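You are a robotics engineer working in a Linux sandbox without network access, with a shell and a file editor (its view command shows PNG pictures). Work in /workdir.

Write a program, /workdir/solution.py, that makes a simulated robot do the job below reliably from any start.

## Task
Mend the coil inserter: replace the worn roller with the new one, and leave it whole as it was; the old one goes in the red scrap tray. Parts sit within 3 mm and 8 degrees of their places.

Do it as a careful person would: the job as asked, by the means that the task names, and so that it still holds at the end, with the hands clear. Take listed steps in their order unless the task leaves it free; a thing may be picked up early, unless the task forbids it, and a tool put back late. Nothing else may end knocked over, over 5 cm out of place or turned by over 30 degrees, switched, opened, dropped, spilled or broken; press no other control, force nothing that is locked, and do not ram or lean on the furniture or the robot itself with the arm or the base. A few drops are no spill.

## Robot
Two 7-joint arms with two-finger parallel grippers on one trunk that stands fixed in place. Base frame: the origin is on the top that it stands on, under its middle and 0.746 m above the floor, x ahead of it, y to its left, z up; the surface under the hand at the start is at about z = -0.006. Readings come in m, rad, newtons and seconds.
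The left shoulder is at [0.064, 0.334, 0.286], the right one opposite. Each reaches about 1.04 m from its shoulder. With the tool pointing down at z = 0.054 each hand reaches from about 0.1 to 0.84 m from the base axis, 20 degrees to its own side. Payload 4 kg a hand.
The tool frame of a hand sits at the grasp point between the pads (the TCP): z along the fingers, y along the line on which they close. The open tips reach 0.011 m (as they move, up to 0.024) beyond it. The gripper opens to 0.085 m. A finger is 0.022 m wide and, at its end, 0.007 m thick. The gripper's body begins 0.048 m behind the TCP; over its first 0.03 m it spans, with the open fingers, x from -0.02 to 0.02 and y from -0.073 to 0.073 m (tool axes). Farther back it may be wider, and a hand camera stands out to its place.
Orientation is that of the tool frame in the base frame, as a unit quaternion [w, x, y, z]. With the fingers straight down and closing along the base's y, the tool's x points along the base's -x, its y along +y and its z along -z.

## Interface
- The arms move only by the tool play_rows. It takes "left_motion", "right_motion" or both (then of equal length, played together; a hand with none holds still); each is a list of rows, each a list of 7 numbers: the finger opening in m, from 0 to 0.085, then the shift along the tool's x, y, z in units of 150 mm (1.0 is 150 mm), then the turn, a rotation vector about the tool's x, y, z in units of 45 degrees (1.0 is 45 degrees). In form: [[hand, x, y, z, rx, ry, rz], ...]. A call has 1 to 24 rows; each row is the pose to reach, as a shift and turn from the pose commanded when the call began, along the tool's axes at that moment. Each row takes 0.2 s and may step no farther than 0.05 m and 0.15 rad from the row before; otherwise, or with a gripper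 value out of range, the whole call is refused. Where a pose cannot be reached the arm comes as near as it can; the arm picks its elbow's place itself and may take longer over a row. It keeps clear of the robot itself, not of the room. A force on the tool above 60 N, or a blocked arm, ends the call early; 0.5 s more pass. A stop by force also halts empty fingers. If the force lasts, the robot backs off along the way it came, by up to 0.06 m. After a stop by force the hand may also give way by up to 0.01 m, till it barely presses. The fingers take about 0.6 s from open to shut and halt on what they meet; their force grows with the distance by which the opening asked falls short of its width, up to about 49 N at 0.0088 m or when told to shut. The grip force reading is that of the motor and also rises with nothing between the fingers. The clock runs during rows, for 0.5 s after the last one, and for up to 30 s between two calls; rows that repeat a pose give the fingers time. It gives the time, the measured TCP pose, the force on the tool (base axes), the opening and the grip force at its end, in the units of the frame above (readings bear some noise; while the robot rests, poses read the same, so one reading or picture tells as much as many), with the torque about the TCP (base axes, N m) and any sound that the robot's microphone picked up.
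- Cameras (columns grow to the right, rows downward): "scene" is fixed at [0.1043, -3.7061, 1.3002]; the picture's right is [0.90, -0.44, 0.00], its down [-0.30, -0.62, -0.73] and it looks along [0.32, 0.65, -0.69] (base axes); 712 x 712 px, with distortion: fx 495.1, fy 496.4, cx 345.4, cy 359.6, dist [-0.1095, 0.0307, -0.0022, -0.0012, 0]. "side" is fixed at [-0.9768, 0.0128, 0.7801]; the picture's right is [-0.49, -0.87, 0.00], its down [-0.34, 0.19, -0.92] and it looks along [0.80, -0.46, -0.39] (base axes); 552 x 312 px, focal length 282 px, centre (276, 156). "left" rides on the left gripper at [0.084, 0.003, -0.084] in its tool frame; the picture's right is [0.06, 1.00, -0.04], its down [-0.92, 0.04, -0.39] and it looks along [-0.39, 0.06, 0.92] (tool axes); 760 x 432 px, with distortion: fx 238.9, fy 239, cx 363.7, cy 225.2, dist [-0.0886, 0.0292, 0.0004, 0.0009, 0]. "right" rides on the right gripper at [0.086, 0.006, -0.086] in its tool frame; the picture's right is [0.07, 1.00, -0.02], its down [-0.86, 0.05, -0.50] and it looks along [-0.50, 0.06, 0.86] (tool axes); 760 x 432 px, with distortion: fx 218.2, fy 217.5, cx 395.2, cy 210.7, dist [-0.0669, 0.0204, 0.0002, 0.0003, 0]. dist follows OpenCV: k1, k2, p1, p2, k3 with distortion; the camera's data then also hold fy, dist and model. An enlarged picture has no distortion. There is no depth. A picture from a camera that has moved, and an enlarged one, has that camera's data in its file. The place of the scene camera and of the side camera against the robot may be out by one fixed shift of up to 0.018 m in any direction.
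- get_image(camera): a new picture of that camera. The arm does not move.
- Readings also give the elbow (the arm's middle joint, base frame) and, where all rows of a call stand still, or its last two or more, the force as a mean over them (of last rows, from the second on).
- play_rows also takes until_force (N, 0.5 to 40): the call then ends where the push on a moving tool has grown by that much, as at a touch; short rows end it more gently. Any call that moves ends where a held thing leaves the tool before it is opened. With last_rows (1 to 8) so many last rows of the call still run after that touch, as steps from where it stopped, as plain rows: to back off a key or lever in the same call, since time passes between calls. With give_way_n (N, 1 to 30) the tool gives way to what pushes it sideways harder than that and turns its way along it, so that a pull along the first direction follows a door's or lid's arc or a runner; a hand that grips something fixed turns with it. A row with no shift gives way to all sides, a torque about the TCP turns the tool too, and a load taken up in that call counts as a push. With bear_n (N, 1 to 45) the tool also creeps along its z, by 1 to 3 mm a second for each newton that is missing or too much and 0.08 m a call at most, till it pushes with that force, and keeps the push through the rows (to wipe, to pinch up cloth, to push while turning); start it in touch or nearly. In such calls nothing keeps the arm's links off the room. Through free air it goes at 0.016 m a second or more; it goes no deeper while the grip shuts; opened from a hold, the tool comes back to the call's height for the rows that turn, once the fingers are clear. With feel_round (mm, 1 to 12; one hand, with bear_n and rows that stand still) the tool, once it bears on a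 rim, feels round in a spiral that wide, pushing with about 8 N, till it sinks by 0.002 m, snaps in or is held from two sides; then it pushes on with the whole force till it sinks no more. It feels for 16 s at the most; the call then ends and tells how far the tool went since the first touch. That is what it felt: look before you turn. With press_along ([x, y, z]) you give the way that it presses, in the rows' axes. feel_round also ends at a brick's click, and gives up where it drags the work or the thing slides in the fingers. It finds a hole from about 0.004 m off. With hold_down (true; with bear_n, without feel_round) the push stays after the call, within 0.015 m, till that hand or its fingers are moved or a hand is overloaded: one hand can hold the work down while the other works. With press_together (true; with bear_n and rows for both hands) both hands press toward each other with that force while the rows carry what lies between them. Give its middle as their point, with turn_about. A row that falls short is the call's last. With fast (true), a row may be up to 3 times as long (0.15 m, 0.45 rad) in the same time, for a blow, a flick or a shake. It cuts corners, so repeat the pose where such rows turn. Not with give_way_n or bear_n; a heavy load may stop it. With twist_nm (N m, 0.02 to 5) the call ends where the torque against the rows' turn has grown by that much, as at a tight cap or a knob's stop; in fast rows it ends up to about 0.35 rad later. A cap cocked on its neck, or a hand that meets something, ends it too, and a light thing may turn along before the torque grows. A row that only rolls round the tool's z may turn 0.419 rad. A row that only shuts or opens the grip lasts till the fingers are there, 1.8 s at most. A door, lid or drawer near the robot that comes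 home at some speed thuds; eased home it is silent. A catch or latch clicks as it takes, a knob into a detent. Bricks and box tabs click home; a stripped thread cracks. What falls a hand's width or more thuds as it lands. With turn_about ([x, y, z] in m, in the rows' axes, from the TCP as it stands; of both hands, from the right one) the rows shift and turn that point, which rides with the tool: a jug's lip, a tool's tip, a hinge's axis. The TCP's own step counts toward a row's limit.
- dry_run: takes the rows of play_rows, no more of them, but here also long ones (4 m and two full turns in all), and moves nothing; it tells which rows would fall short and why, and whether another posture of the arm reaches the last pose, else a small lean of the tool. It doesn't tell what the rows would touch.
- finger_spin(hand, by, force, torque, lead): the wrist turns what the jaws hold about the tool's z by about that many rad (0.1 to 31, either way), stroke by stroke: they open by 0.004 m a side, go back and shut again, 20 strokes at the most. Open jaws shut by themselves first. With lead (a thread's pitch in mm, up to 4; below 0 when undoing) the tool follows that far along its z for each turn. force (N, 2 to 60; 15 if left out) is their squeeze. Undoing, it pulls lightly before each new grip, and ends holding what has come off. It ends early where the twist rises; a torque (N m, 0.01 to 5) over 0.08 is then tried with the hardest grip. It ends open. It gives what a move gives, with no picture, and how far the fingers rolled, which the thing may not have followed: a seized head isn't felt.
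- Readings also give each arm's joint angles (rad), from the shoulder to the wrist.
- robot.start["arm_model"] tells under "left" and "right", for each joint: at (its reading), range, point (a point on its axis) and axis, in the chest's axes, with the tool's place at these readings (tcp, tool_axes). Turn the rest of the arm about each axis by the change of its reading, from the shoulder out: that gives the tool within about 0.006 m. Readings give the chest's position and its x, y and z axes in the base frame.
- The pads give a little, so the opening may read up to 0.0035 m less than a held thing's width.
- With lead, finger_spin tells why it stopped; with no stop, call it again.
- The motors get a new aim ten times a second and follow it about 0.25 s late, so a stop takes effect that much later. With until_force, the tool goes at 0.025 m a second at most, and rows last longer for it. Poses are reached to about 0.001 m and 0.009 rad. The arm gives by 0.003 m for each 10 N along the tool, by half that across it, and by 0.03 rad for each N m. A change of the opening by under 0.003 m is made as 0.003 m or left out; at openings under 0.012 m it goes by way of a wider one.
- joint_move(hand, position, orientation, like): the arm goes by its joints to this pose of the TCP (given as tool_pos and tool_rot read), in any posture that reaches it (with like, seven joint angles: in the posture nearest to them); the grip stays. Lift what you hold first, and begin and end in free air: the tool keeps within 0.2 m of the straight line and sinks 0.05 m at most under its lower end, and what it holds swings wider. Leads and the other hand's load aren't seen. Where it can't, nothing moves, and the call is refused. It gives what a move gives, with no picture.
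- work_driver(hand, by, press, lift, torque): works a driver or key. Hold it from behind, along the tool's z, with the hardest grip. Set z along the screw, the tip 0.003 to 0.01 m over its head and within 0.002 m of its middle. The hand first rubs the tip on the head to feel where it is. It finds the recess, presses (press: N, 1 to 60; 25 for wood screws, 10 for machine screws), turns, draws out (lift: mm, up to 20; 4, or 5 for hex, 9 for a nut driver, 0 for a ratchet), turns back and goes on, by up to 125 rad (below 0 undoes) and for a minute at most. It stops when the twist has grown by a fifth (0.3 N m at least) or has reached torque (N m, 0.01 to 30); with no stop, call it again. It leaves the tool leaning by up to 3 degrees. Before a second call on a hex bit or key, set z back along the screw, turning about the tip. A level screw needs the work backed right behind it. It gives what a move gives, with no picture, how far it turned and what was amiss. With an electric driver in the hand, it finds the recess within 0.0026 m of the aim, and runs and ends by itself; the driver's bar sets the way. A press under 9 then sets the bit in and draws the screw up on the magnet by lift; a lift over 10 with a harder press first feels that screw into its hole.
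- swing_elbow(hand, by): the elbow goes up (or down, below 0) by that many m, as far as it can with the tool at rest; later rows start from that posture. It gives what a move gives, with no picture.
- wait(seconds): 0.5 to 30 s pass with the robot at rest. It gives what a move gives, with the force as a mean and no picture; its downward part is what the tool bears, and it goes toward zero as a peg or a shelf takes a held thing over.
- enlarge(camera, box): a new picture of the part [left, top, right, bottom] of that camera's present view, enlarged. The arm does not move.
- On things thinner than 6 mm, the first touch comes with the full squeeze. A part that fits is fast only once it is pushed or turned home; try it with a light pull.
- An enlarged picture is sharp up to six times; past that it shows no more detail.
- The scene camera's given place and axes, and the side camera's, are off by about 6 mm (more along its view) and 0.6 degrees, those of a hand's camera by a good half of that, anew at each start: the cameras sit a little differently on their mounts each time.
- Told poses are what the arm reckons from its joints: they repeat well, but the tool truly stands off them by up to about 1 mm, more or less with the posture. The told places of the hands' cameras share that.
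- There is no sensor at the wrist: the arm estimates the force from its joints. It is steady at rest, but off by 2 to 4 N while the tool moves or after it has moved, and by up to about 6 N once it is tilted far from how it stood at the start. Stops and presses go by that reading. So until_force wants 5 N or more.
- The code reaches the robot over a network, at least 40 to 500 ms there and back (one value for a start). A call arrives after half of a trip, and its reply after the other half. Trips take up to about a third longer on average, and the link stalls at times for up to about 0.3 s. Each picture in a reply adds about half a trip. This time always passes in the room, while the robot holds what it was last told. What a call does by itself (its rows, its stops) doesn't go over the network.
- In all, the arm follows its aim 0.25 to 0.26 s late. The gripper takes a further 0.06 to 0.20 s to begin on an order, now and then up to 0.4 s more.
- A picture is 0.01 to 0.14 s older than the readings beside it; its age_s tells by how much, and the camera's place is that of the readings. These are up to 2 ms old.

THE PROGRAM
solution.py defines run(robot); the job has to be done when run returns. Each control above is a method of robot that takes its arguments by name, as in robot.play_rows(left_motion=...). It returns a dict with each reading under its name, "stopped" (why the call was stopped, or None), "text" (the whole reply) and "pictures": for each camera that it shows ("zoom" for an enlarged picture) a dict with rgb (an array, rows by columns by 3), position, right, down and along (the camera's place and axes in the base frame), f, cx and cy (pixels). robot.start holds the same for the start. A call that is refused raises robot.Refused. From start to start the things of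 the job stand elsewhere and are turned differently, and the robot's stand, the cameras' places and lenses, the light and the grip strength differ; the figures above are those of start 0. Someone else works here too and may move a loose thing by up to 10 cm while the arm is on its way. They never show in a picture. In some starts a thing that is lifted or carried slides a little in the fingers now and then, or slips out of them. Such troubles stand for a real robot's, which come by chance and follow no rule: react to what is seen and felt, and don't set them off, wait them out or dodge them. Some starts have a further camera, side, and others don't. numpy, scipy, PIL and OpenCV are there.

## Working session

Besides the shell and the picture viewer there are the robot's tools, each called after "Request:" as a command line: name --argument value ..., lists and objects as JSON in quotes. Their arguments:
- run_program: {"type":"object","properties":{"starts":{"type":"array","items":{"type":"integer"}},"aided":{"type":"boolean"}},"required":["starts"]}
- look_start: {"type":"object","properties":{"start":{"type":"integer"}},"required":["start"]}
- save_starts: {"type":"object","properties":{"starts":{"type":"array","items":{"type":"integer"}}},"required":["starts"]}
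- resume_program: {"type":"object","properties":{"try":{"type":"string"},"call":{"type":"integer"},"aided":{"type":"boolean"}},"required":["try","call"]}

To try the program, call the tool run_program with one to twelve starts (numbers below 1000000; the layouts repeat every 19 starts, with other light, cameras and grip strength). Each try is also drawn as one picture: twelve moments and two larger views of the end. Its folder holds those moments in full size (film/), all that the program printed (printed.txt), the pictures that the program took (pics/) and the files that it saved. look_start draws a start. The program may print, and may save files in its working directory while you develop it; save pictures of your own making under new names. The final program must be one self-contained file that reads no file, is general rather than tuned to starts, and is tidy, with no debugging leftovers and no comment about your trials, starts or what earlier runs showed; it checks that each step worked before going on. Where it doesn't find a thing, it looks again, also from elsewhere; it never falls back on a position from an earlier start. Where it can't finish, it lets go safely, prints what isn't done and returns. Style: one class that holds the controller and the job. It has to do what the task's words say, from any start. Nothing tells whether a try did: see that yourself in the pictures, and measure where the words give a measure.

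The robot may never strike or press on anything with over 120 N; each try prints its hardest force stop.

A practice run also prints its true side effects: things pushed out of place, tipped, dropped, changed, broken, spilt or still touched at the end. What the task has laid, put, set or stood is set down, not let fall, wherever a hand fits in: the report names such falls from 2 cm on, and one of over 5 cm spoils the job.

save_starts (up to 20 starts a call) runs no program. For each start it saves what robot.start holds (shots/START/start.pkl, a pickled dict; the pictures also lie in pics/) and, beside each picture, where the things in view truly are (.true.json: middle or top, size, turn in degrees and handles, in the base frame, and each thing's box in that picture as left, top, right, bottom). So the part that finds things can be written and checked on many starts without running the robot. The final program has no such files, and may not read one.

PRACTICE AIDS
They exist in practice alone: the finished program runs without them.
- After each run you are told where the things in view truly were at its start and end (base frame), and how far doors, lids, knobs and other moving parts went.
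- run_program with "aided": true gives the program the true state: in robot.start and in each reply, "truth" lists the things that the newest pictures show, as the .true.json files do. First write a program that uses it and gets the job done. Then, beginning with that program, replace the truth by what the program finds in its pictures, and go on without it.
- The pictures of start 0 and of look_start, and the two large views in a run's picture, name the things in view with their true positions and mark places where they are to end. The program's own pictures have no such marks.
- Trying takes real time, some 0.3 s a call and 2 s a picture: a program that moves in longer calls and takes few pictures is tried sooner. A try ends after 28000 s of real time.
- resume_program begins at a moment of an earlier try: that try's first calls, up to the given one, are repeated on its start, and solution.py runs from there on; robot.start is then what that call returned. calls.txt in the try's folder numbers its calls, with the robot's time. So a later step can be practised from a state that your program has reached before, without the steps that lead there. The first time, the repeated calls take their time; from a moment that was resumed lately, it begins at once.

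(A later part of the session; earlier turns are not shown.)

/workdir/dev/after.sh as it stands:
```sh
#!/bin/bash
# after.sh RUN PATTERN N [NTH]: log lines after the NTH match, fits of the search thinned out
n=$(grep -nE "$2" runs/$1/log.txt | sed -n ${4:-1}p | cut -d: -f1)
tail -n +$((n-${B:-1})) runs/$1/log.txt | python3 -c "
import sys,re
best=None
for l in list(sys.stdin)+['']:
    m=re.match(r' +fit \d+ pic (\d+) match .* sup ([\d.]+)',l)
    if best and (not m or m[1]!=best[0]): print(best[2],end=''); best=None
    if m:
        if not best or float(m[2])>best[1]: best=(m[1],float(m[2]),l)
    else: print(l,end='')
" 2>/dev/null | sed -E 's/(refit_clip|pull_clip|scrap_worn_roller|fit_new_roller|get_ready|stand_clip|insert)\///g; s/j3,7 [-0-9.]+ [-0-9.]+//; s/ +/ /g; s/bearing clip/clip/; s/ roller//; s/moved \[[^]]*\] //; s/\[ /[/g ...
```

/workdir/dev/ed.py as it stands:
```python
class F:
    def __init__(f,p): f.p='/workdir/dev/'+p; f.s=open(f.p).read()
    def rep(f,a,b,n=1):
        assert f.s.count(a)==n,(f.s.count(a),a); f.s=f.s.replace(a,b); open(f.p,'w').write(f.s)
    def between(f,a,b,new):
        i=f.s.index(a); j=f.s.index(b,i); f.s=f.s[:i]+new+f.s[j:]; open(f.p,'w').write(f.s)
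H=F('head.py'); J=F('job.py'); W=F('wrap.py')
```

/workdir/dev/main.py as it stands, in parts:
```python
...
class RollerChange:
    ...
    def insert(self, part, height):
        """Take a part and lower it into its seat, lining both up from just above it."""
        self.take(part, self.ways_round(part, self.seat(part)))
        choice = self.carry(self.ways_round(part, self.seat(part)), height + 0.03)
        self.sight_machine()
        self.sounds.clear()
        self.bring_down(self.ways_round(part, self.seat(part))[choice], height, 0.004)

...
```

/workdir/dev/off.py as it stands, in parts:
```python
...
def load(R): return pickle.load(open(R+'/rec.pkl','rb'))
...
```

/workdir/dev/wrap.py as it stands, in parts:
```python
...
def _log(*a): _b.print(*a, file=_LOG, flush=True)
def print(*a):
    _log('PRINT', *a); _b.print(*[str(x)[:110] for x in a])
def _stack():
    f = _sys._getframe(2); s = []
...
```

Request:
run_program --starts '[14,16,17,18,2,5]' --aided true

```text
start 14: the program ran to its end; ended at 609 s after 317 calls; force stops 0; side effects: none; picture: runs/013_start14/film.png
truly, at the start (base frame, m): new roller middle [0.18, 0.016, 0.017], turned -67.0 degrees; bearing clip middle [0.289, 0.028, 0.086], turned -85.0 degrees; bearing clip middle [0.304, -0.144, 0.086], turned -85.0 degrees; worn roller middle [0.297, -0.058, 0.066], turned -85.0 degrees; scrap tray top [0.256, -0.239, 0.003], turned -99.0 degrees; roller leaflet middle [0.55, -0.085, 0.142], turned -84.0 degrees; banded greyboard pack middle [0.564, -0.472, 0.026], turned -103.0 degrees; banded greyboard pack middle [0.564, -0.468, 0.008], turned -100.0 degrees; red scrap tray middle [0.256, -0.239, 0.012], turned -99.0 degrees
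truly, at the end (base frame, m): new roller middle [0.078, -0.025, 0.017], turned -69.0 degrees; bearing clip middle [0.072, -0.081, 0.012], turned -159.0 degrees; bearing clip middle [0.206, -0.127, 0.013], turned -86.0 degrees; worn roller middle [0.253, -0.233, 0.02], turned -9.0 degrees; scrap tray top [0.256, -0.239, 0.003], turned -99.0 degrees; yellow binding disc middle [0.174, 0.309, 0.019], turned 5.0 degrees; blue binding disc middle [0.215, 0.312, 0.019], turned 5.0 degrees; red binding disc middle [0.256, 0.314, 0.019], turned 5.0 degrees; green binding disc middle [0.296, 0.318, 0.019], turned 5.0 degrees
Trying again: the worn roller has slipped out of the fingers
Trying again: something is in the way of the worn roller
Trying again: the worn roller has slipped out of the fingers
Trying again: the new roller is not where it was
Trying again: the new roller is not where it was
Trying again: the new roller is not where it was
Trying again: the new roller is not where it was
Trying again: the new roller is not where it was
Trying again: the new roller is not where it was
Trying again: the new roller is not where it was
Trying again: the fingers had no room at the new roller
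Trying again: the new roller is not where it was
Trying again: the new roller is not where it was
Stopped: it went wrong too often. Not done: fit the new roller; refit the first clip; refit the second clip

start 16: the program ran to its end; ended at 801 s after 381 calls; force stops 0; side effects: none; picture: runs/013_start16/film.png
truly, at the start (base frame, m): new roller middle [0.236, -0.04, 0.013], turned -128.0 degrees; bearing clip middle [0.365, -0.016, 0.076], turned -95.0 degrees; bearing clip middle [0.349, -0.174, 0.076], turned -95.0 degrees; worn roller middle [0.357, -0.095, 0.057], turned -95.0 degrees; scrap tray top [0.34, -0.278, 0.0], turned -127.0 degrees; red scrap tray middle [0.34, -0.278, 0.009], turned -127.0 degrees; roller leaflet middle [0.589, -0.123, 0.123], turned -97.0 degrees; banded greyboard pack middle [0.51, -0.615, 0.023], turned -108.0 degrees; green binding disc middle [0.423, 0.276, 0.016], turned -5.0 degrees; banded greyboard pack middle [0.511, -0.612, 0.005], turned -105.0 degrees; red binding disc middle [0.382, 0.279, 0.016], turned -5.0 degrees; blue binding disc middle [0.341, 0.283, 0.016], turned -5.0 degrees; disc binding leaflet middle [0.67, 0.417, 0.123], turned -95.0 degrees; yellow binding disc middle [0.301, 0.287, 0.016], turned -5.0 degrees
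truly, at the end (base frame, m): 
Trying again: the worn roller has slipped out of the fingers
Trying again: the arm fell short of its goal
Trying again: the fingers missed the worn roller
Trying again: the fingers missed the worn roller
Trying again: the worn roller has slipped out of the fingers
Trying again: the new roller has slipped out of the fingers
Trying again: the new roller has slipped out of the fingers
Trying again: the bearing clip is not where it was
Trying again: the fingers had no room at the bearing clip
Trying again: the arm fell short of its goal
Trying again: the fingers had no room at the bearing clip
Trying again: the fingers had no room at the bearing clip
Trying again: the arm fell short of its goal
Trying again: the arm fell short of its goal
Trying again: the bearing clip doesn't come to rest where it should
Trying again: the bearing clip doesn't come to rest where it should
Trying again: the arm fell short of its goal
Stopped: it went wrong too often. Not done: refit the first clip; refit the second clip

start 17: the program ran to its end; ended at 357 s after 221 calls; force stops 0; side effects: none; picture: runs/013_start17/film.png
truly, at the start (base frame, m): new roller middle [0.288, 0.157, 0.015], turned -153.0 degrees; bearing clip middle [0.331, -0.012, 0.079], turned -81.0 degrees; bearing clip middle [0.355, -0.17, 0.079], turned -81.0 degrees; worn roller middle [0.343, -0.091, 0.06], turned -81.0 degrees; scrap tray top [0.307, -0.344, 0.002], turned -85.0 degrees; roller leaflet middle [0.586, -0.053, 0.131], turned -81.0 degrees; red scrap tray middle [0.307, -0.344, 0.013], turned -85.0 degrees; banded greyboard pack middle [0.611, -0.55, 0.027], turned -44.0 degrees; banded greyboard pack middle [0.608, -0.548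, 0.008], turned -40.0 degrees; green binding disc middle [0.32, 0.284, 0.02], turned 9.0 degrees; red binding disc middle [0.278, 0.278, 0.02], turned 9.0 degrees
truly, at the end (base frame, m): new roller middle [0.344, -0.09, 0.06], turned -81.0 degrees; bearing clip middle [0.331, -0.012, 0.079], turned -82.0 degrees; bearing clip middle [0.355, -0.17, 0.079], turned -82.0 degrees; worn roller middle [0.302, -0.353, 0.019], turned -169.0 degrees; scrap tray top [0.304, -0.357, 0.002], turned -80.0 degrees; red scrap tray middle [0.304, -0.357, 0.013], turned -80.0 degrees
Trying again: the worn roller has slipped out of the fingers
Trying again: the worn roller has slipped out of the fingers
Trying again: the new roller has slipped out of the fingers
Trying again: stopped in row 4 (right hand): the held thing left the tool; the commanded pose is now the measu
Trying again: the new roller has slipped out of the fingers
Trying again: something is in the way of the new roller
The new roller is in, both clips are home and the worn roller is in the tray.

start 18: the program ran to its end; ended at 396 s after 241 calls; force stops 0; side effects: none; picture: runs/013_start18/film.png
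truly, at the start (base frame, m): new roller middle [0.148, 0.069, 0.018], turned 39.0 degrees; bearing clip middle [0.242, 0.003, 0.076], turned -51.0 degrees; bearing clip middle [0.341, -0.12, 0.076], turned -51.0 degrees; worn roller middle [0.291, -0.058, 0.057], turned -51.0 degrees; scrap tray top [0.413, -0.184, 0.0], turned -52.0 degrees; roller leaflet middle [0.494, 0.095, 0.128], turned -49.0 degrees; red scrap tray middle [0.413, -0.184, 0.01], turned -52.0 degrees
truly, at the end (base frame, m): new roller middle [0.146, -0.293, 0.012], turned -19.0 degrees; bearing clip middle [0.21, -0.042, 0.008], turned -69.0 degrees; bearing clip middle [0.181, -0.337, 0.003], turned -68.0 degrees; worn roller middle [0.412, -0.186, 0.016], turned -142.0 degrees; scrap tray top [0.413, -0.184, 0.0], turned -52.0 degrees; roller leaflet middle [0.494, 0.095, 0.128], turned -49.0 degrees; green binding disc middle [0.077, 0.251, 0.015], turned 39.0 degrees; disc binding leaflet middle [0.156, 0.526, 0.128], turned -51.0 degrees; red binding disc middle [0.047, 0.226, 0.015], turned 39.0 degrees; blue binding disc middle [0.016, 0.201, 0.015], turned 39.0 degrees; window handle middle [0.532, 0.296, 0.732], turned to 0.0 degrees (shut 0.0, open 90.0)
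truly, parts that move: window handle turns from 0 (shut) to 90 (open) degrees: 0 at the start, 0 to 0 on the way, 0 at the end
Trying again: the worn roller has slipped out of the fingers
Trying again: the worn roller has slipped out of the fingers
Trying again: the fingers missed the worn roller
Trying again: something is in the way of the worn roller
Trying again: the new roller has slipped out of the fingers
Trying again: the arm fell short of its goal
Trying again: the fingers missed the new roller
Trying again: the fingers missed the new roller
Trying again: the fingers missed the new roller
Trying again: the fingers missed the new roller
Trying again: the fingers missed the new roller
Trying again: the fingers missed the new roller
Trying again: the fingers missed the new roller
Trying again: the fingers missed the new roller
Stopped: it went wrong too often. Not done: fit the new roller; refit the first clip; refit the second clip

start 2: the program ran to its end; ended at 585 s after 360 calls; force stops 0; side effects: bearing clip1 is still touched; picture: runs/013_start2/film.png
truly, at the start (base frame, m): new roller middle [0.105, -0.115, 0.009], turned 73.0 degrees; bearing clip middle [0.327, -0.08, 0.073], turned -45.0 degrees; bearing clip middle [0.439, -0.193, 0.073], turned -45.0 degrees; worn roller middle [0.383, -0.136, 0.054], turned -45.0 degrees; scrap tray top [0.46, -0.345, -0.004], turned -64.0 degrees; roller leaflet middle [0.538, 0.048, 0.123], turned -47.0 degrees; red scrap tray middle [0.46, -0.345, 0.007], turned -64.0 degrees
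truly, at the end (base frame, m): new roller middle [0.383, -0.137, 0.054], turned 135.0 degrees; bearing clip middle [0.327, -0.08, 0.073], turned -45.0 degrees; bearing clip middle [0.273, 0.259, 0.339], turned 160.0 degrees; worn roller middle [0.47, -0.353, 0.013], turned 24.0 degrees; scrap tray top [0.469, -0.354, -0.004], turned -66.0 degrees; disc binding leaflet middle [0.189, 0.432, 0.123], turned -45.0 degrees; green binding disc middle [0.137, 0.148, 0.011], turned 45.0 degrees; red binding disc middle [0.11, 0.122, 0.011], turned 45.0 degrees; blue binding disc middle [0.083, 0.095, 0.011], turned 45.0 degrees; roller leaflet middle [0.538, 0.049, 0.123], turned -47.0 degrees
Trying again: the worn roller has slipped out of the fingers
Trying again: the worn roller has slipped out of the fingers
Trying again: the new roller has slipped out of the fingers
Trying again: the new roller has slipped out of the fingers
Trying again: the bearing clip is not where it was
Trying again: the arm fell short of its goal
Trying again: the arm fell short of its goal
Trying again: the bearing clip doesn't come to rest where it should
Trying again: the arm fell short of its goal
Trying again: the bearing clip is not where it was
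Trying again: the bearing clip doesn't come to rest where it should
Trying again: the bearing clip doesn't come to rest where it should
Trying again: the arm fell short of its goal
Trying again: the bearing clip doesn't come to rest where it should
Trying again: the bearing clip doesn't come to rest where it should
Trying again: the arm fell short of its goal
Trying again: the bearing clip doesn't come to rest where it should
Trying again: the bearing clip doesn't come to rest where it should
Trying again: the arm fell short of its goal
Stopped: it went wrong too often. Not done: refit the second clip
Trying again: the arm fell short of its goal

start 5: the program ran to its end; ended at 527 s after 322 calls; force stops 0; side effects: roller new on the floor; picture: runs/013_start5/film.png
truly, at the start (base frame, m): new roller middle [0.427, 0.1, 0.016], turned 128.0 degrees; bearing clip middle [0.353, -0.042, 0.08], turned -97.0 degrees; bearing clip middle [0.334, -0.198, 0.08], turned -97.0 degrees; worn roller middle [0.343, -0.12, 0.061], turned -97.0 degrees; scrap tray top [0.274, -0.301, 0.003], turned -91.0 degrees; red scrap tray middle [0.274, -0.301, 0.013], turned -91.0 degrees; roller leaflet middle [0.588, -0.179, 0.129], turned -98.0 degrees; green binding disc middle [0.421, 0.249, 0.021], turned -7.0 degrees; red binding disc middle [0.378, 0.254, 0.021], turned -7.0 degrees; blue binding disc middle [0.336, 0.259, 0.021], turned -7.0 degrees; yellow binding disc middle [0.293, 0.264, 0.021], turned -7.0 degrees
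truly, at the end (base frame, m): new roller middle [-0.582, 0.092, -0.723], turned -167.0 degrees; bearing clip middle [0.288, -0.099, 0.007], turned 118.0 degrees; bearing clip middle [0.231, -0.188, 0.013], turned -97.0 degrees; worn roller middle [0.282, -0.307, 0.02], turned 179.0 degrees; scrap tray top [0.28, -0.305, 0.003], turned -92.0 degrees; punched pocket notebook middle [0.397, 0.583, 0.056], turned -7.0 degrees
Trying again: the worn roller has slipped out of the fingers
Trying again: the worn roller has slipped out of the fingers
Trying again: something is in the way of the new roller
Trying again: the new roller has slipped out of the fingers
Trying again: the fingers had no room at the new roller
Trying again: the fingers had no room at the new roller
Trying again: the fingers had no room at the new roller
Trying again: the fingers had no room at the new roller
Trying again: the fingers had no room at the new roller
Trying again: the fingers had no room at the new roller
Trying again: the new roller is not where it was
Trying again: the new roller is not where it was
Stopped: it went wrong too often. Not done: fit the new roller; refit the first clip; refit the second clip
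```

```bash
cd /workdir; python3 - <<'E'
import sys; sys.path.insert(0,'dev')
from ed import *
W.rep("_log('PRINT', *a); _b.print(*[str(x)[:110] for x in a])","_log('PRINT', *a)\n    if not str(a[0]).startswith('Trying'): _b.print(*[str(x)[:40] for x in a])")
E
B=4 dev/after.sh 013_start14 "new roller is not where" 22; echo; B=5 dev/after.sh 013_start18 "missed the new" 7;  B=5 dev/after.sh 013_start16 "missed the worn" 7; B=5 dev/after.sh 013_start18 "missed the worn" 6
```

```text
 fit 380 pic 60 match new sup 0.00 vis 0.91 [0.1935 -0.0157 0.0192] 0.0deg ERR [115.5 9.3 2.2]
PRINT Trying again: the new is not where it was
160 300s back_off/rise r [0.1772, 0.0175, 0.1671] [-67 0 0] F [0 0 -1] w 0.0529 g0 
161 301s locate/hover/travel r [0.1797, 0.0171, 0.2318] [-61 0 0] F [0 -2 0] w 0.0848 g0 
 fit 386 pic 62 match new sup 0.82 vis 1.00 [0.0768 -0.0243 0.0159] 14.8deg ERR [-1.2 0.7 -1.1]
164 306s locate/hover/travel r [0.0778, -0.0224, 0.2316] [0 0 0] F [1 -1 1] w 0.0848 g0 
 fit 399 pic 63 match new sup 0.46 vis 1.00 [0.0768 -0.025 0.0175] 1.3deg ERR [-1.2 0. 0.5]
166 312s locate/hover/travel r [0.1796, 0.0173, 0.3715] [-150 0 0] F [-1 0 0] w 0.0848 g0 
 fit 409 pic 65 match new sup 0.89 vis 1.00 [0.079 -0.0226 0.0169] 0.8deg ERR [1. 2.4 -0.1]
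169 320s locate/hover/travel r [0.079, -0.0219, 0.2321] [0 0 0] F [0 -1 1] w 0.0848 g0 
 fit 427 pic 66 match new sup 0.48 vis 1.00 [0.0769 -0.0252 0.0178] 1.0deg ERR [-1.1 -0.2 0.8]
171 323s locate/hover/travel r [0.2175, -0.0663, 0.3712] [-30 0 0] F [0 -1 0] w 0.0848 g0 
 fit 434 pic 68 match new sup 0.71 vis 1.00 [0.0763 -0.0245 0.0188] 3.2deg ERR [-1.7 0.5 1.8]
 fit 454 pic 69 match new sup 0.46 vis 1.00 [0.2474 0.1023 0.064 ] 3.3deg ERR [169.4 127.3 47. ]
 fit 467 pic 70 match new sup 0.41 vis 1.00 [0.5032 -0.2158 0.0211] 2.1deg ERR [425.2 -190.8 4.1]
 fit 484 pic 71 match new sup 0.39 vis 1.00 [0.2192 0.0997 0.0649] 1.1deg ERR [141.2 124.7 47.9]
 fit 506 pic 72 match new sup 0.42 vis 0.98 [0.224 -0.1779 0.0947] 2.8deg ERR [146. -152.9 77.7]
178 333s locate/hover/travel r [0.076, -0.0246, 0.2309] [0 0 0] F [-1 0 -1] w 0.0848 g0 
 fit 511 pic 73 match new sup 0.46 vis 1.00 [0.0769 -0.0249 0.018 ] 2.2deg ERR [-1.1 0.1 1. ]
180 336s locate/hover/travel r [0.2434, 0.1044, 0.2316] [-30 0 0] F [-1 0 -1] w 0.0848 g0 
 fit 521 pic 74 match new sup 0.35 vis 0.89 [0.2521 0.1035 0.0643] 0.7deg ERR [174.1 128.5 47.3]
182 338s locate/hover/travel r [0.2241, 0.0973, 0.2312] [-30 0 0] F [0 0 1] w 0.0848 g0 

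 fit 491 pic 72 match new sup 0.30 vis 0.87 [0.2042 0.1052 0.0265] 1.0deg ERR [58.2 398.2 14.5]
186 292s take/close_on/travel l [0.1451, 0.0583, 0.0796] [39 0 -2] F [0 -2 2] w 0.05 g0 
187 295s take/close_on/lower l [0.1451, 0.0575, 0.0446] [39 0 -2] F [-2 1 1] w 0.05 g0 
188 296s take/close_on/fingers l [0.1451, 0.0574, 0.0446] [39 0 -2] F [-2 1 1] w 0.0 g32 
189 298s take/close_on/fingers l [0.1451, 0.0574, 0.0446] [39 0 -2] F [-2 1 1] w 0.0497 g0 
PRINT Trying again: the fingers missed the new
190 301s back_off/rise l [0.1454, 0.0574, 0.1624] [39 0 -2] F [-3 0 -1] w 0.0497 g0 
 fit 174 pic 36 sight_load worn sup 0.47 vis 0.86 [0.315 -0.3042 0.017 ] 7.2deg ERR [35. -22.2 -12. ]
 fit 175 pic 36 sight_load worn sup 0.38 vis 0.90 [0.2386 -0.2568 0.0352] 7.7deg ERR [-41.4 25.2 6.2]
 fit 176 pic 36 sight_load worn sup 0.52 vis 0.64 [0.3252 -0.311 0.0263] 9.4deg ERR [45.2 -29. -2.7]
 fit 177 pic 36 sight_load worn sup 0.36 vis 0.84 [0.2289 -0.2506 0.0393] 7.2deg ERR [-51.1 31.4 10.3]
112 239s take/close_on/fingers l [0.2789, -0.282, 0.0421] [147 -1 -1] F [2 -1 0] w 0.0499 g0 
PRINT Trying again: the fingers missed the worn
113 242s back_off/rise l [0.2796, -0.2829, 0.1605] [147 0 -1] F [2 1 -2] w 0.0499 g0 
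 fit 290 pic 49 sight_load worn sup 0.46 vis 0.95 [0.3607 -0.1024 0.0927] 0.8deg ERR [34.7 -27.4 18.7]
 fit 291 pic 49 sight_load worn sup 0.64 vis 0.88 [0.3062 -0.0605 0.0657] 0.6deg ERR [-19.8 14.5 -8.3]
 fit 292 pic 49 sight_load worn sup 0.46 vis 0.94 [0.3607 -0.1026 0.0931] 0.3deg ERR [34.7 -27.6 19.1]
 fit 293 pic 49 sight_load worn sup 0.67 vis 0.65 [0.2842 -0.0435 0.0543] 0.6deg ERR [-41.8 31.5 -19.7]
122 193s take/close_on/fingers r [0.2905, -0.0549, 0.0755] [-33 11 -15] F [-3 -1 0] w 0.0493 g0 
PRINT Trying again: the fingers missed the worn
```

```bash
cd /workdir; grep "pic 72 " runs/013_start18/log.txt | cut -c1-170 | head -7; grep -c nan runs/013*/log.txt; grep "pic 36 " runs/013_start16/log.txt | cut -c1-170 | head -3; grep -B3 -m1 "pic 49 " runs/013_start18/log.txt | cut -c1-170; B=0 dev/after.sh 013_start18 "DROP new" 16;  python3 dev/ov.py 3 runs/013_start14 399 409 runs/013_start18 485 287 runs/013_start16 171 runs/013_start5 p$(grep -B9 -m1 "no room" runs/013_start5/log.txt | grep -m1 " fit" | awk '{print $4}')
```

```text
    fit 485 pic 72 match new roller sup 0.48 vis 1.00 [0.1622 0.0716 0.0288] moved [-3.  -1.  -7.5] 1.3deg  ERR [ 16.2 364.6  16.8]
    fit 486 pic 72 match new roller sup 0.59 vis 0.87 [0.1454 0.058  0.0297] moved [-5.8 -3.4 -7.9] 1.9deg  ERR [ -0.6 351.   17.7]
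    fit 487 pic 72 match new roller sup 0.41 vis 1.00 [0.1749 0.0818 0.0283] moved [-4.3 -2.1 -6.6] 0.9deg  ERR [ 28.9 374.8  16.3]
    fit 488 pic 72 match new roller sup 0.68 vis 0.72 [0.1327 0.0478 0.0306] moved [-4.5 -2.4 -8.3] 1.7deg  ERR [-13.3 340.8  18.6]
    fit 489 pic 72 match new roller sup 0.35 vis 0.97 [0.1901 0.0941 0.0274] moved [-3.  -1.1 -6.2] 0.9deg  ERR [ 44.1 387.1  15.4]
    fit 490 pic 72 match new roller sup 0.68 vis 0.64 [0.1193 0.037  0.0313] moved [-3.9 -2.  -8.9] 1.3deg  ERR [-26.7 330.   19.3]
    fit 491 pic 72 match new roller sup 0.30 vis 0.87 [0.2042 0.1052 0.0265] moved [-2.9 -1.2 -5.7] 1.0deg  ERR [ 58.2 398.2  14.5]
runs/013_start14/log.txt:0
runs/013_start16/log.txt:0
runs/013_start17/log.txt:0
runs/013_start18/log.txt:0
runs/013_start2/log.txt:0
runs/013_start5/log.txt:0
    fit 171 pic 36 sight_load worn roller sup 0.60 vis 1.00 [ 0.2761 -0.2813  0.0192] moved [-3.   1.  -7.5] 8.8deg  ERR [-3.9  0.7 -9.8]
    fit 172 pic 36 sight_load worn roller sup 0.42 vis 1.00 [ 0.2917 -0.2903  0.0329] moved [-2.2  1.6  9.5] 10.8deg  ERR [11.7 -8.3  3.9]
    fit 173 pic 36 sight_load worn roller sup 0.51 vis 1.00 [ 0.2635 -0.2721  0.0319] moved [-0.7  0.6  1.8] 11.2deg  ERR [-16.5   9.9   2.9]
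119 190s scrap_worn_roller/take/close_on/lower  r [0.29, -0.0538, 0.0763] [-33  11 -15] F [-3 -1  3] w 0.0493 g0 j3,7 -0.4 0.3 
120 191s scrap_worn_roller/take/close_on/fingers  r [0.2908, -0.0532, 0.0764] [-33  12 -15] F [-3  1  0] w 0.0328 g43 j3,7 -0.4 0.3 
      INHAND worn roller [-39.3   0.2  13.3] -38.0 30
    fit 287 pic 49 sight_load worn roller sup 0.60 vis 1.00 [ 0.3261 -0.075   0.0738] moved [ 0.6  0.5 -2.4] 1.0deg  ERR [ 0.1  0.  -0.2]
PRINT FORCED DROP new 9 13
157 247s carry r [0.2626, -0.0328, 0.1256] [147 2 0] F [-1 1 -1] w 0.0 g30 
PRINT Trying again: the new has slipped out of the fingers
158 248s back_off/rise r [0.263, -0.0317, 0.1625] [147 2 0] F [-1 1 0] w 0.0 g30 
159 249s locate/hover/travel r [0.2622, -0.0327, 0.2274] [150 0 0] F [-1 1 1] w 0.0853 g0 
 TRUTH new [0.146, -0.293, 0.012] -19.0 169
 TRUTH clip [0.21, -0.042, 0.008] -69.0 40
 TRUTH clip [0.181, -0.337, 0.003] -68.0 90
 fit 345 pic 60 match new sup 0.86 vis 1.00 [0.1431 -0.2925 0.0111] 1.0deg ERR [-2.9 0.5 -0.9]
162 256s locate/hover/switch_to/stand_by/travel r [0.1388, -0.5366, 0.3678] [-160 0 0] F [-2 1 -1] w 0.0853 g0 
163 260s locate/hover/switch_to/stand_by/travel swing_elbow r [0.1387, -0.5368, 0.3689] [-160 0 0] F [-1 1 0] w 0.0853 g0 
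164 264s locate/hover/travel l [0.155, -0.2543, 0.2371] [5 0 0] F [-2 0 0] w 0.085 g0 {'left hand out of reach, approached as far as the arm can': 'ro
165 265s locate/hover/travel l [0.1548, -0.2544, 0.2371] [5 0 0] F [-2 0 0] w 0.085 g0 
PRINT Trying again: the arm fell short of its goal
166 266s back_off/rise l [0.1546, -0.2543, 0.2381] [5 0 0] F [-2 0 1] w 0.085 g0 
167 268s locate/hover/travel l [0.2633, -0.0329, 0.2264] [30 0 0] F [-4 -1 -1] w 0.085 g0 
```

View /workdir/pics/v1.png

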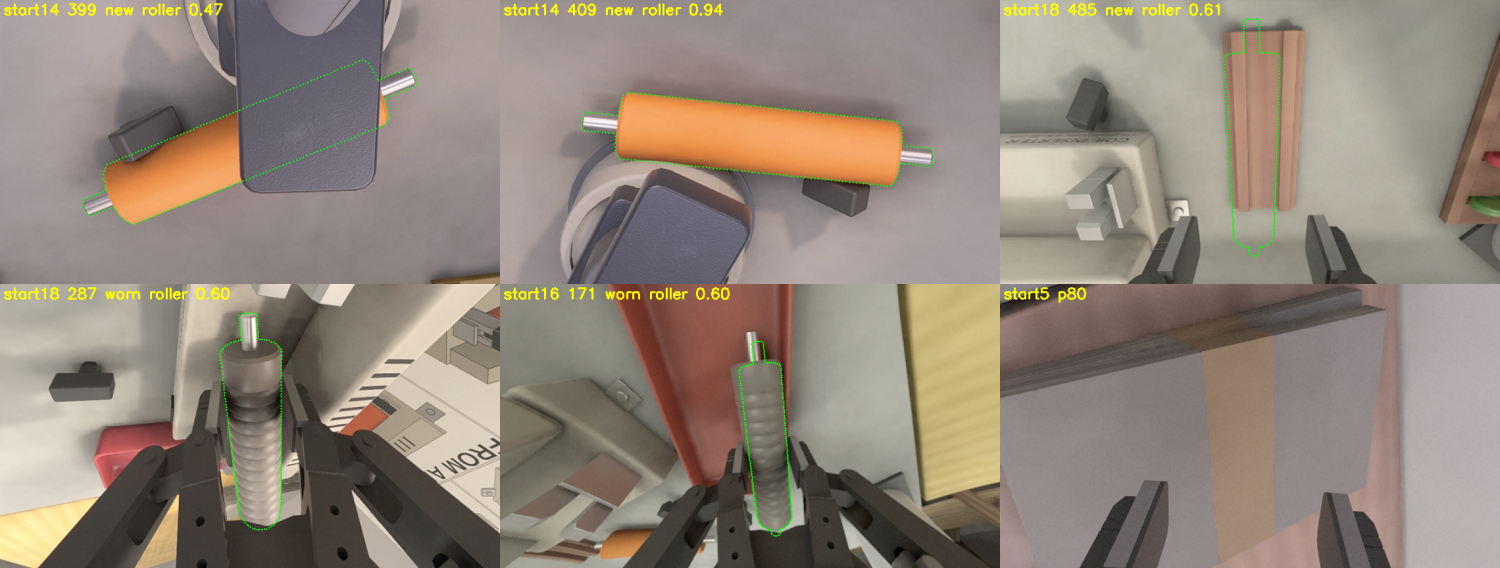

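```bash
cd /workdir; grep -nE "TRUTH|FORCED" runs/013_start14/log.txt | cut -c1-100 | head -14; echo; B=12 dev/after.sh 013_start2 "fell short" 42;
```

```text
2:      TRUTH new roller [0.18, 0.016, 0.017] -67.0 0
3:      TRUTH bearing clip [0.289, 0.028, 0.086] -85.0 0
4:      TRUTH bearing clip [0.304, -0.144, 0.086] -85.0 0
5:      TRUTH worn roller [0.297, -0.058, 0.066] -85.0 0
6:      TRUTH red scrap tray [0.256, -0.239, 0.012] -99.0 0
75:      TRUTH bearing clip [0.127, -0.067, 0.013] -130.0 0
95:      TRUTH bearing clip [0.206, -0.126, 0.013] -85.0 0
104:PRINT FORCED DROP worn roller 0 11
110:      TRUTH worn roller [0.311, -0.059, 0.092] -76.0 25
243:PRINT FORCED DROP worn roller 2 10
248:      TRUTH new roller [0.078, -0.025, 0.017] -69.0 11
249:      TRUTH bearing clip [0.072, -0.081, 0.012] -159.0 40
250:      TRUTH worn roller [0.235, -0.106, 0.046] -10.0 30
489:      TRUTH worn roller [0.253, -0.233, 0.02] -9.0 34

 INHAND clip [4.8 0.8 20.9] -7.0 89
 fit 475 pic 74 sight_load clip sup 0.99 vis 1.00 [0.1842 -0.1734 0.0369] 0.6deg ERR [-0.2 -0.4 -0. ]
195 301s bring_down/travel l [0.186, -0.1725, 0.0478] [180 0 -2] F [-1 -1 3] w 0.0337 g48 
196 304s bring_down/lower l [0.186, -0.1725, 0.0213] [180 0 -2] F [0 0 3] w 0.0337 g48 {'stopped': 'TOUCH'}
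197 305s release/fingers l [0.186, -0.1725, 0.0213] [180 0 -2] F [0 0 2] w 0.0425 g0 
198 307s release/rise l [0.1866, -0.1721, 0.0516] [180 0 -2] F [1 1 0] w 0.0425 g0 
199 308s release/rise l [0.1869, -0.1725, 0.1022] [180 0 -2] F [0 -1 0] w 0.0605 g0 
 TRUTH clip [0.19, -0.173, 0.0] 0.0 90
 fit 476 pic 75 match clip sup 0.96 vis 1.00 [0.1851 -0.1737 0.0006] 0.7deg ERR [0.7 -0.8 0.6]
201 310s free_spots/hover/travel l [0.3054, -0.213, 0.2243] [180 0 0] F [0 1 -1] w 0.0851 g0 
203 315s take/travel l [0.2121, -0.186, 0.159] [55 0 -28] F [0 0 -1] w 0.0493 g0 {'left hand out of reach, approached as far as the arm can': 'row 18 
204 316s take/travel l [0.2124, -0.1859, 0.1589] [55 0 -28] F [0 0 -1] w 0.0493 g0 
PRINT Trying again: the arm fell short of its goal
205 317s back_off/rise l [0.2122, -0.1859, 0.1601] [55 0 -28] F [0 0 -1] w 0.0493 g0 
206 319s free_spots/hover/travel l [0.3051, -0.2132, 0.2244] [90 0 0] F [0 -1 0] w 0.0851 g0 
208 322s take/travel l [0.2236, -0.1895, 0.1591] [35 0 -24] F [1 0 1] w 0.0493 g0 {'left hand out of reach, approached as far as the arm can': 'row 8 
209 324s take/travel l [0.2239, -0.1895, 0.1593] [36 0 -24] F [1 0 1] w 0.0493 g0 
PRINT Trying again: the arm fell short of its goal
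210 324s back_off/rise l [0.2239, -0.1897, 0.1604] [36 0 -24] F [0 0 0] w 0.0493 g0 
211 326s free_spots/hover/travel l [0.3045, -0.2143, 0.2252] [60 0 0] F [0 0 -1] w 0.0851 g0 
213 330s take/travel l [0.1719, -0.1736, 0.0987] [0 0 -40] F [0 0 1] w 0.0493 g0 
 fit 477 pic 79 match clip sup 0.92 vis 1.00 [0.1842 -0.172 0.001 ] 1.1deg ERR [-0.2 0.9 0.9]
215 332s take/close_on/travel l [0.1701, -0.1715, 0.053] [0 0 -40] F [0 0 1] w 0.0493 g0 
216 335s take/close_on/lower l [0.1701, -0.1719, 0.0182] [0 0 -40] F [-2 -1 2] w 0.0493 g0 
217 336s take/close_on/fingers l [0.1701, -0.1719, 0.0183] [0 0 -40] F [-2 -1 2] w 0.0337 g48 
 INHAND clip [-3.5 -0. 26.8] 158.0 90
 fit 478 pic 80 sight_load clip sup 0.92 vis 1.00 [0.1864 -0.1716 0.0002] 0.7deg ERR [2. 0.4 0.3]
219 338s take/rise l [0.1704, -0.172, 0.0424] [0 0 -40] F [-1 -2 -1] w 0.0337 g48 
220 342s carry/travel l [0.2779, -0.2018, 0.0644] [45 0 51] F [0 0 -1] w 0.0337 g48 
221 345s carry/travel swing_elbow l [0.2779, -0.2018, 0.0643] [45 0 51] F [1 0 1] w 0.0337 g48 
 INHAND clip [-4. -0.3 27.1] 45.0 1
 fit 479 pic 81 sight_load clip sup 0.99 vis 1.00 [0.2644 -0.2144 0.0486] 0.1deg ERR [-0.6 0.6 -1. ]
223 346s bring_down/travel l [0.2784, -0.2015, 0.0536] [45 0 51] F [0 0 3] w 0.0337 g48 
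224 347s bring_down/lower l [0.2782, -0.2024, 0.0445] [45 0 51] F [-1 0 0] w 0.0337 g48 {'stopped': 'TOUCH'}
225 349s bring_down/lower l [0.277, -0.2031, 0.0417] [45 0 50] F [-1 -2 3] w 0.0337 g48 {'stopped': 'TOUCH'}
PRINT Trying again: the clip doesn't come to rest where it should
226 351s back_off/rise l [0.2791, -0.2016, 0.0725] [44 0 51] F [0 0 -1] w 0.0337 g48 
227 354s free_spots/hover/travel l [0.3078, -0.2099, 0.2241] [0 -1 1] F [0 1 -2] w 0.0337 g48 
228 355s free_spots/hover/travel l [0.3079, -0.2108, 0.223] [0 -1 1] F [0 1 -2] w 0.0337 g48 
PRINT Trying again: the arm fell short of its goal
229 356s back_off/rise l [0.3077, -0.2109, 0.2242] [0 -1 1] F [0 1 -2] w 0.0337 g48 
230 357s free_spots/hover/travel l [0.3051, -0.2137, 0.2243] [30 0 0] F [1 0 0] w 0.0337 g48 
```

```bash
cd /workdir; grep -h "out of reach, appr" runs/01*/log.txt | sed -E 's/^[0-9]+ [0-9]+s [a-z_\/]+ //; s/F \[.*j3,7/j/; s/hand out of reach, approached as far as the arm can//' | cut -c1-260 | head -12; grep -E "^22[0-8] " runs/013_start2/log.txt | sed -E 's/^([0-9]+) .*j3,7/\1/' | tr '\n' ' '; echo; B=7 dev/after.sh 013_start2 "come to rest" 8 2;  B=5 dev/after.sh 013_start16 "come to rest" 6 1; python3 - <<'E'
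import pickle; s=pickle.load(open('shots/0/start.pkl','rb')); m=s['arm_model']['left']
import numpy as np; np.set_printoptions(precision=3,suppress=True)
for k in ('at','range','point','axis','tcp'): print(k,np.array(m[k]).round(3).tolist())
E
python3 dev/ov.py 3 runs/013_start2 479 p82 runs/013_start16 p$(grep -B9 -m1 "come to rest" runs/013_start16/log.txt | grep -m1 " fit" | awk '{print $4}')
```

```text
 l [0.253, -0.0707, 0.1265] [ 63   0 -46] j -0.3 0.4 {'left ': 'row 2 (row 2: the arm would meet the other arm; short by 0.014 m and 0.122 rad)'}
 l [0.2541, -0.0707, 0.1316] [ 64   0 -47] j -0.2 0.4 {'left ': 'row 2 (row 2: the arm would meet the other arm; short by 0.018 m and 0.157 rad)'}
 l [0.2545, -0.0705, 0.1287] [ 62   0 -47] j -0.3 0.4 {'left ': 'row 2 (row 2: the arm would meet the other arm; short by 0.013 m and 0.122 rad)'}
 l [0.2538, -0.0699, 0.1299] [ 65  -1 -47] j -0.2 0.4 {'left ': 'row 1 (row 1: the arm would meet the other arm; short by 0.004 m and 0.035 rad)'}
 l [0.155, -0.2543, 0.2371] [5 0 0] j -0.6 1.4 {'left ': 'row 16 (row 16: the arm would meet the other arm; short by 0.013 m and 0.035 rad)'}
 l [0.2121, -0.186, 0.159] [ 55   0 -28] j -0.2 0.6 {'left ': 'row 18 (row 18: the arm would meet the other arm; short by 0.006 m and 0.14 rad)'}
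 l [0.2236, -0.1895, 0.1591] [ 35   0 -24] j -0.3 0.8 {'left ': 'row 8 (row 8: the arm would meet the other arm; short by 0.005 m and 0.07 rad)'}
 l [0.2119, -0.3222, 0.1553] [ 45   0 -11] j 0.4 1.0 {'left ': 'row 7 (row 7: the arm would meet the other arm; short by 0.007 m and 0.035 rad)'}
 l [0.2132, -0.3223, 0.1582] [ 45   0 -11] j 0.4 1.0 {'left ': 'row 7 (row 7: the arm would meet the other arm; short by 0.008 m and 0.035 rad)'}
 l [0.2125, -0.3216, 0.157] [ 45   0 -11] j 0.4 1.1 {'left ': 'row 7 (row 7: the arm would meet the other arm; short by 0.007 m and 0.035 rad)'}
 l [0.2123, -0.3217, 0.1571] [ 45   0 -11] j 0.4 1.1 {'left ': 'row 1 (row 1: the arm would meet the other arm; short by 0.021 m and 0.122 rad)'}
220 -1.0 1.6  221 -0.3 2.3  223 -0.3 2.3  224 -0.3 2.3 {'stopped': 'TOUCH'} 225 -0.3 2.3 {'stopped': 'TOUCH'} 226 -0.3 2.3  227 0.0 2.0  228 0.0 2.0  
 fit 527 pic 101 sight_load clip sup 0.91 vis 1.00 [0.2058 -0.3318 0.0055] 17.9deg ERR [0.2 1.6 -3.7]
301 478s take/rise l [0.2044, -0.3335, 0.0545] [45 0 0] F [1 0 -1] w 0.0152 g48 
302 481s carry/travel l [0.3111, -0.2885, 0.0731] [45 0 21] F [-1 0 1] w 0.0152 g47 
 INHAND clip [-2.8 -0.2 28. ] 135.0 18
 fit 528 pic 102 sight_load clip sup 0.94 vis 1.00 [0.3045 -0.2935 0.0469] 1.9deg ERR [-1.3 0.6 -4.7]
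304 482s bring_down/travel l [0.3116, -0.2878, 0.0637] [45 0 23] F [-1 -2 1] w 0.0152 g47 
305 486s bring_down/lower l [0.3121, -0.2884, 0.0312] [45 0 23] F [0 0 6] w 0.0152 g48 
PRINT Trying again: the clip doesn't come to rest where it should
 INHAND clip [1.3 -0.3 16.4] -25.0 90
 fit 629 pic 104 sight_load clip sup 0.97 vis 1.00 [0.248 -0.1244 0.0388] 1.5deg ERR [2.4 0.1 -0.1]
337 692s bring_down/travel l [0.2267, -0.1227, 0.0385] [-6 0 -59] F [-1 2 -2] w 0.0335 g40 
338 694s bring_down/lower l [0.227, -0.1229, 0.0272] [-6 0 -59] F [-1 4 0] w 0.0335 g41 {'stopped': 'TOUCH'}
339 696s bring_down/lower l [0.2271, -0.1235, 0.0258] [-6 0 -59] F [0 3 2] w 0.0335 g40 {'stopped': 'TOUCH'}
PRINT Trying again: the clip doesn't come to rest where it should
at [0.799, 0.655, 0.012, 0.697, -0.007, 1.789, 2.353]
range [[-3.054, 3.054], [-2.199, 2.199], [-3.054, 3.054], [0.035, 2.531], [-3.054, 3.054], [-2.042, 2.042], [-3.054, 3.054]]
point [[0.06, 0.33, -0.128], [0.064, 0.334, 0.0], [0.158, 0.246, 0.167], [0.243, 0.15, 0.334], [0.381, 0.001, 0.379], [0.454, -0.073, 0.402], [0.454, -0.073, 0.234]]
axis [[0.0, 0.0, -1.0], [0.717, 0.697, 0.0], [0.425, -0.437, 0.793], [0.71, 0.704, 0.007], [0.686, -0.694, 0.217], [0.711, 0.703, 0.0], [0.001, 0.0, -1.0]]
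tcp [0.454, -0.073, 0.092]
```

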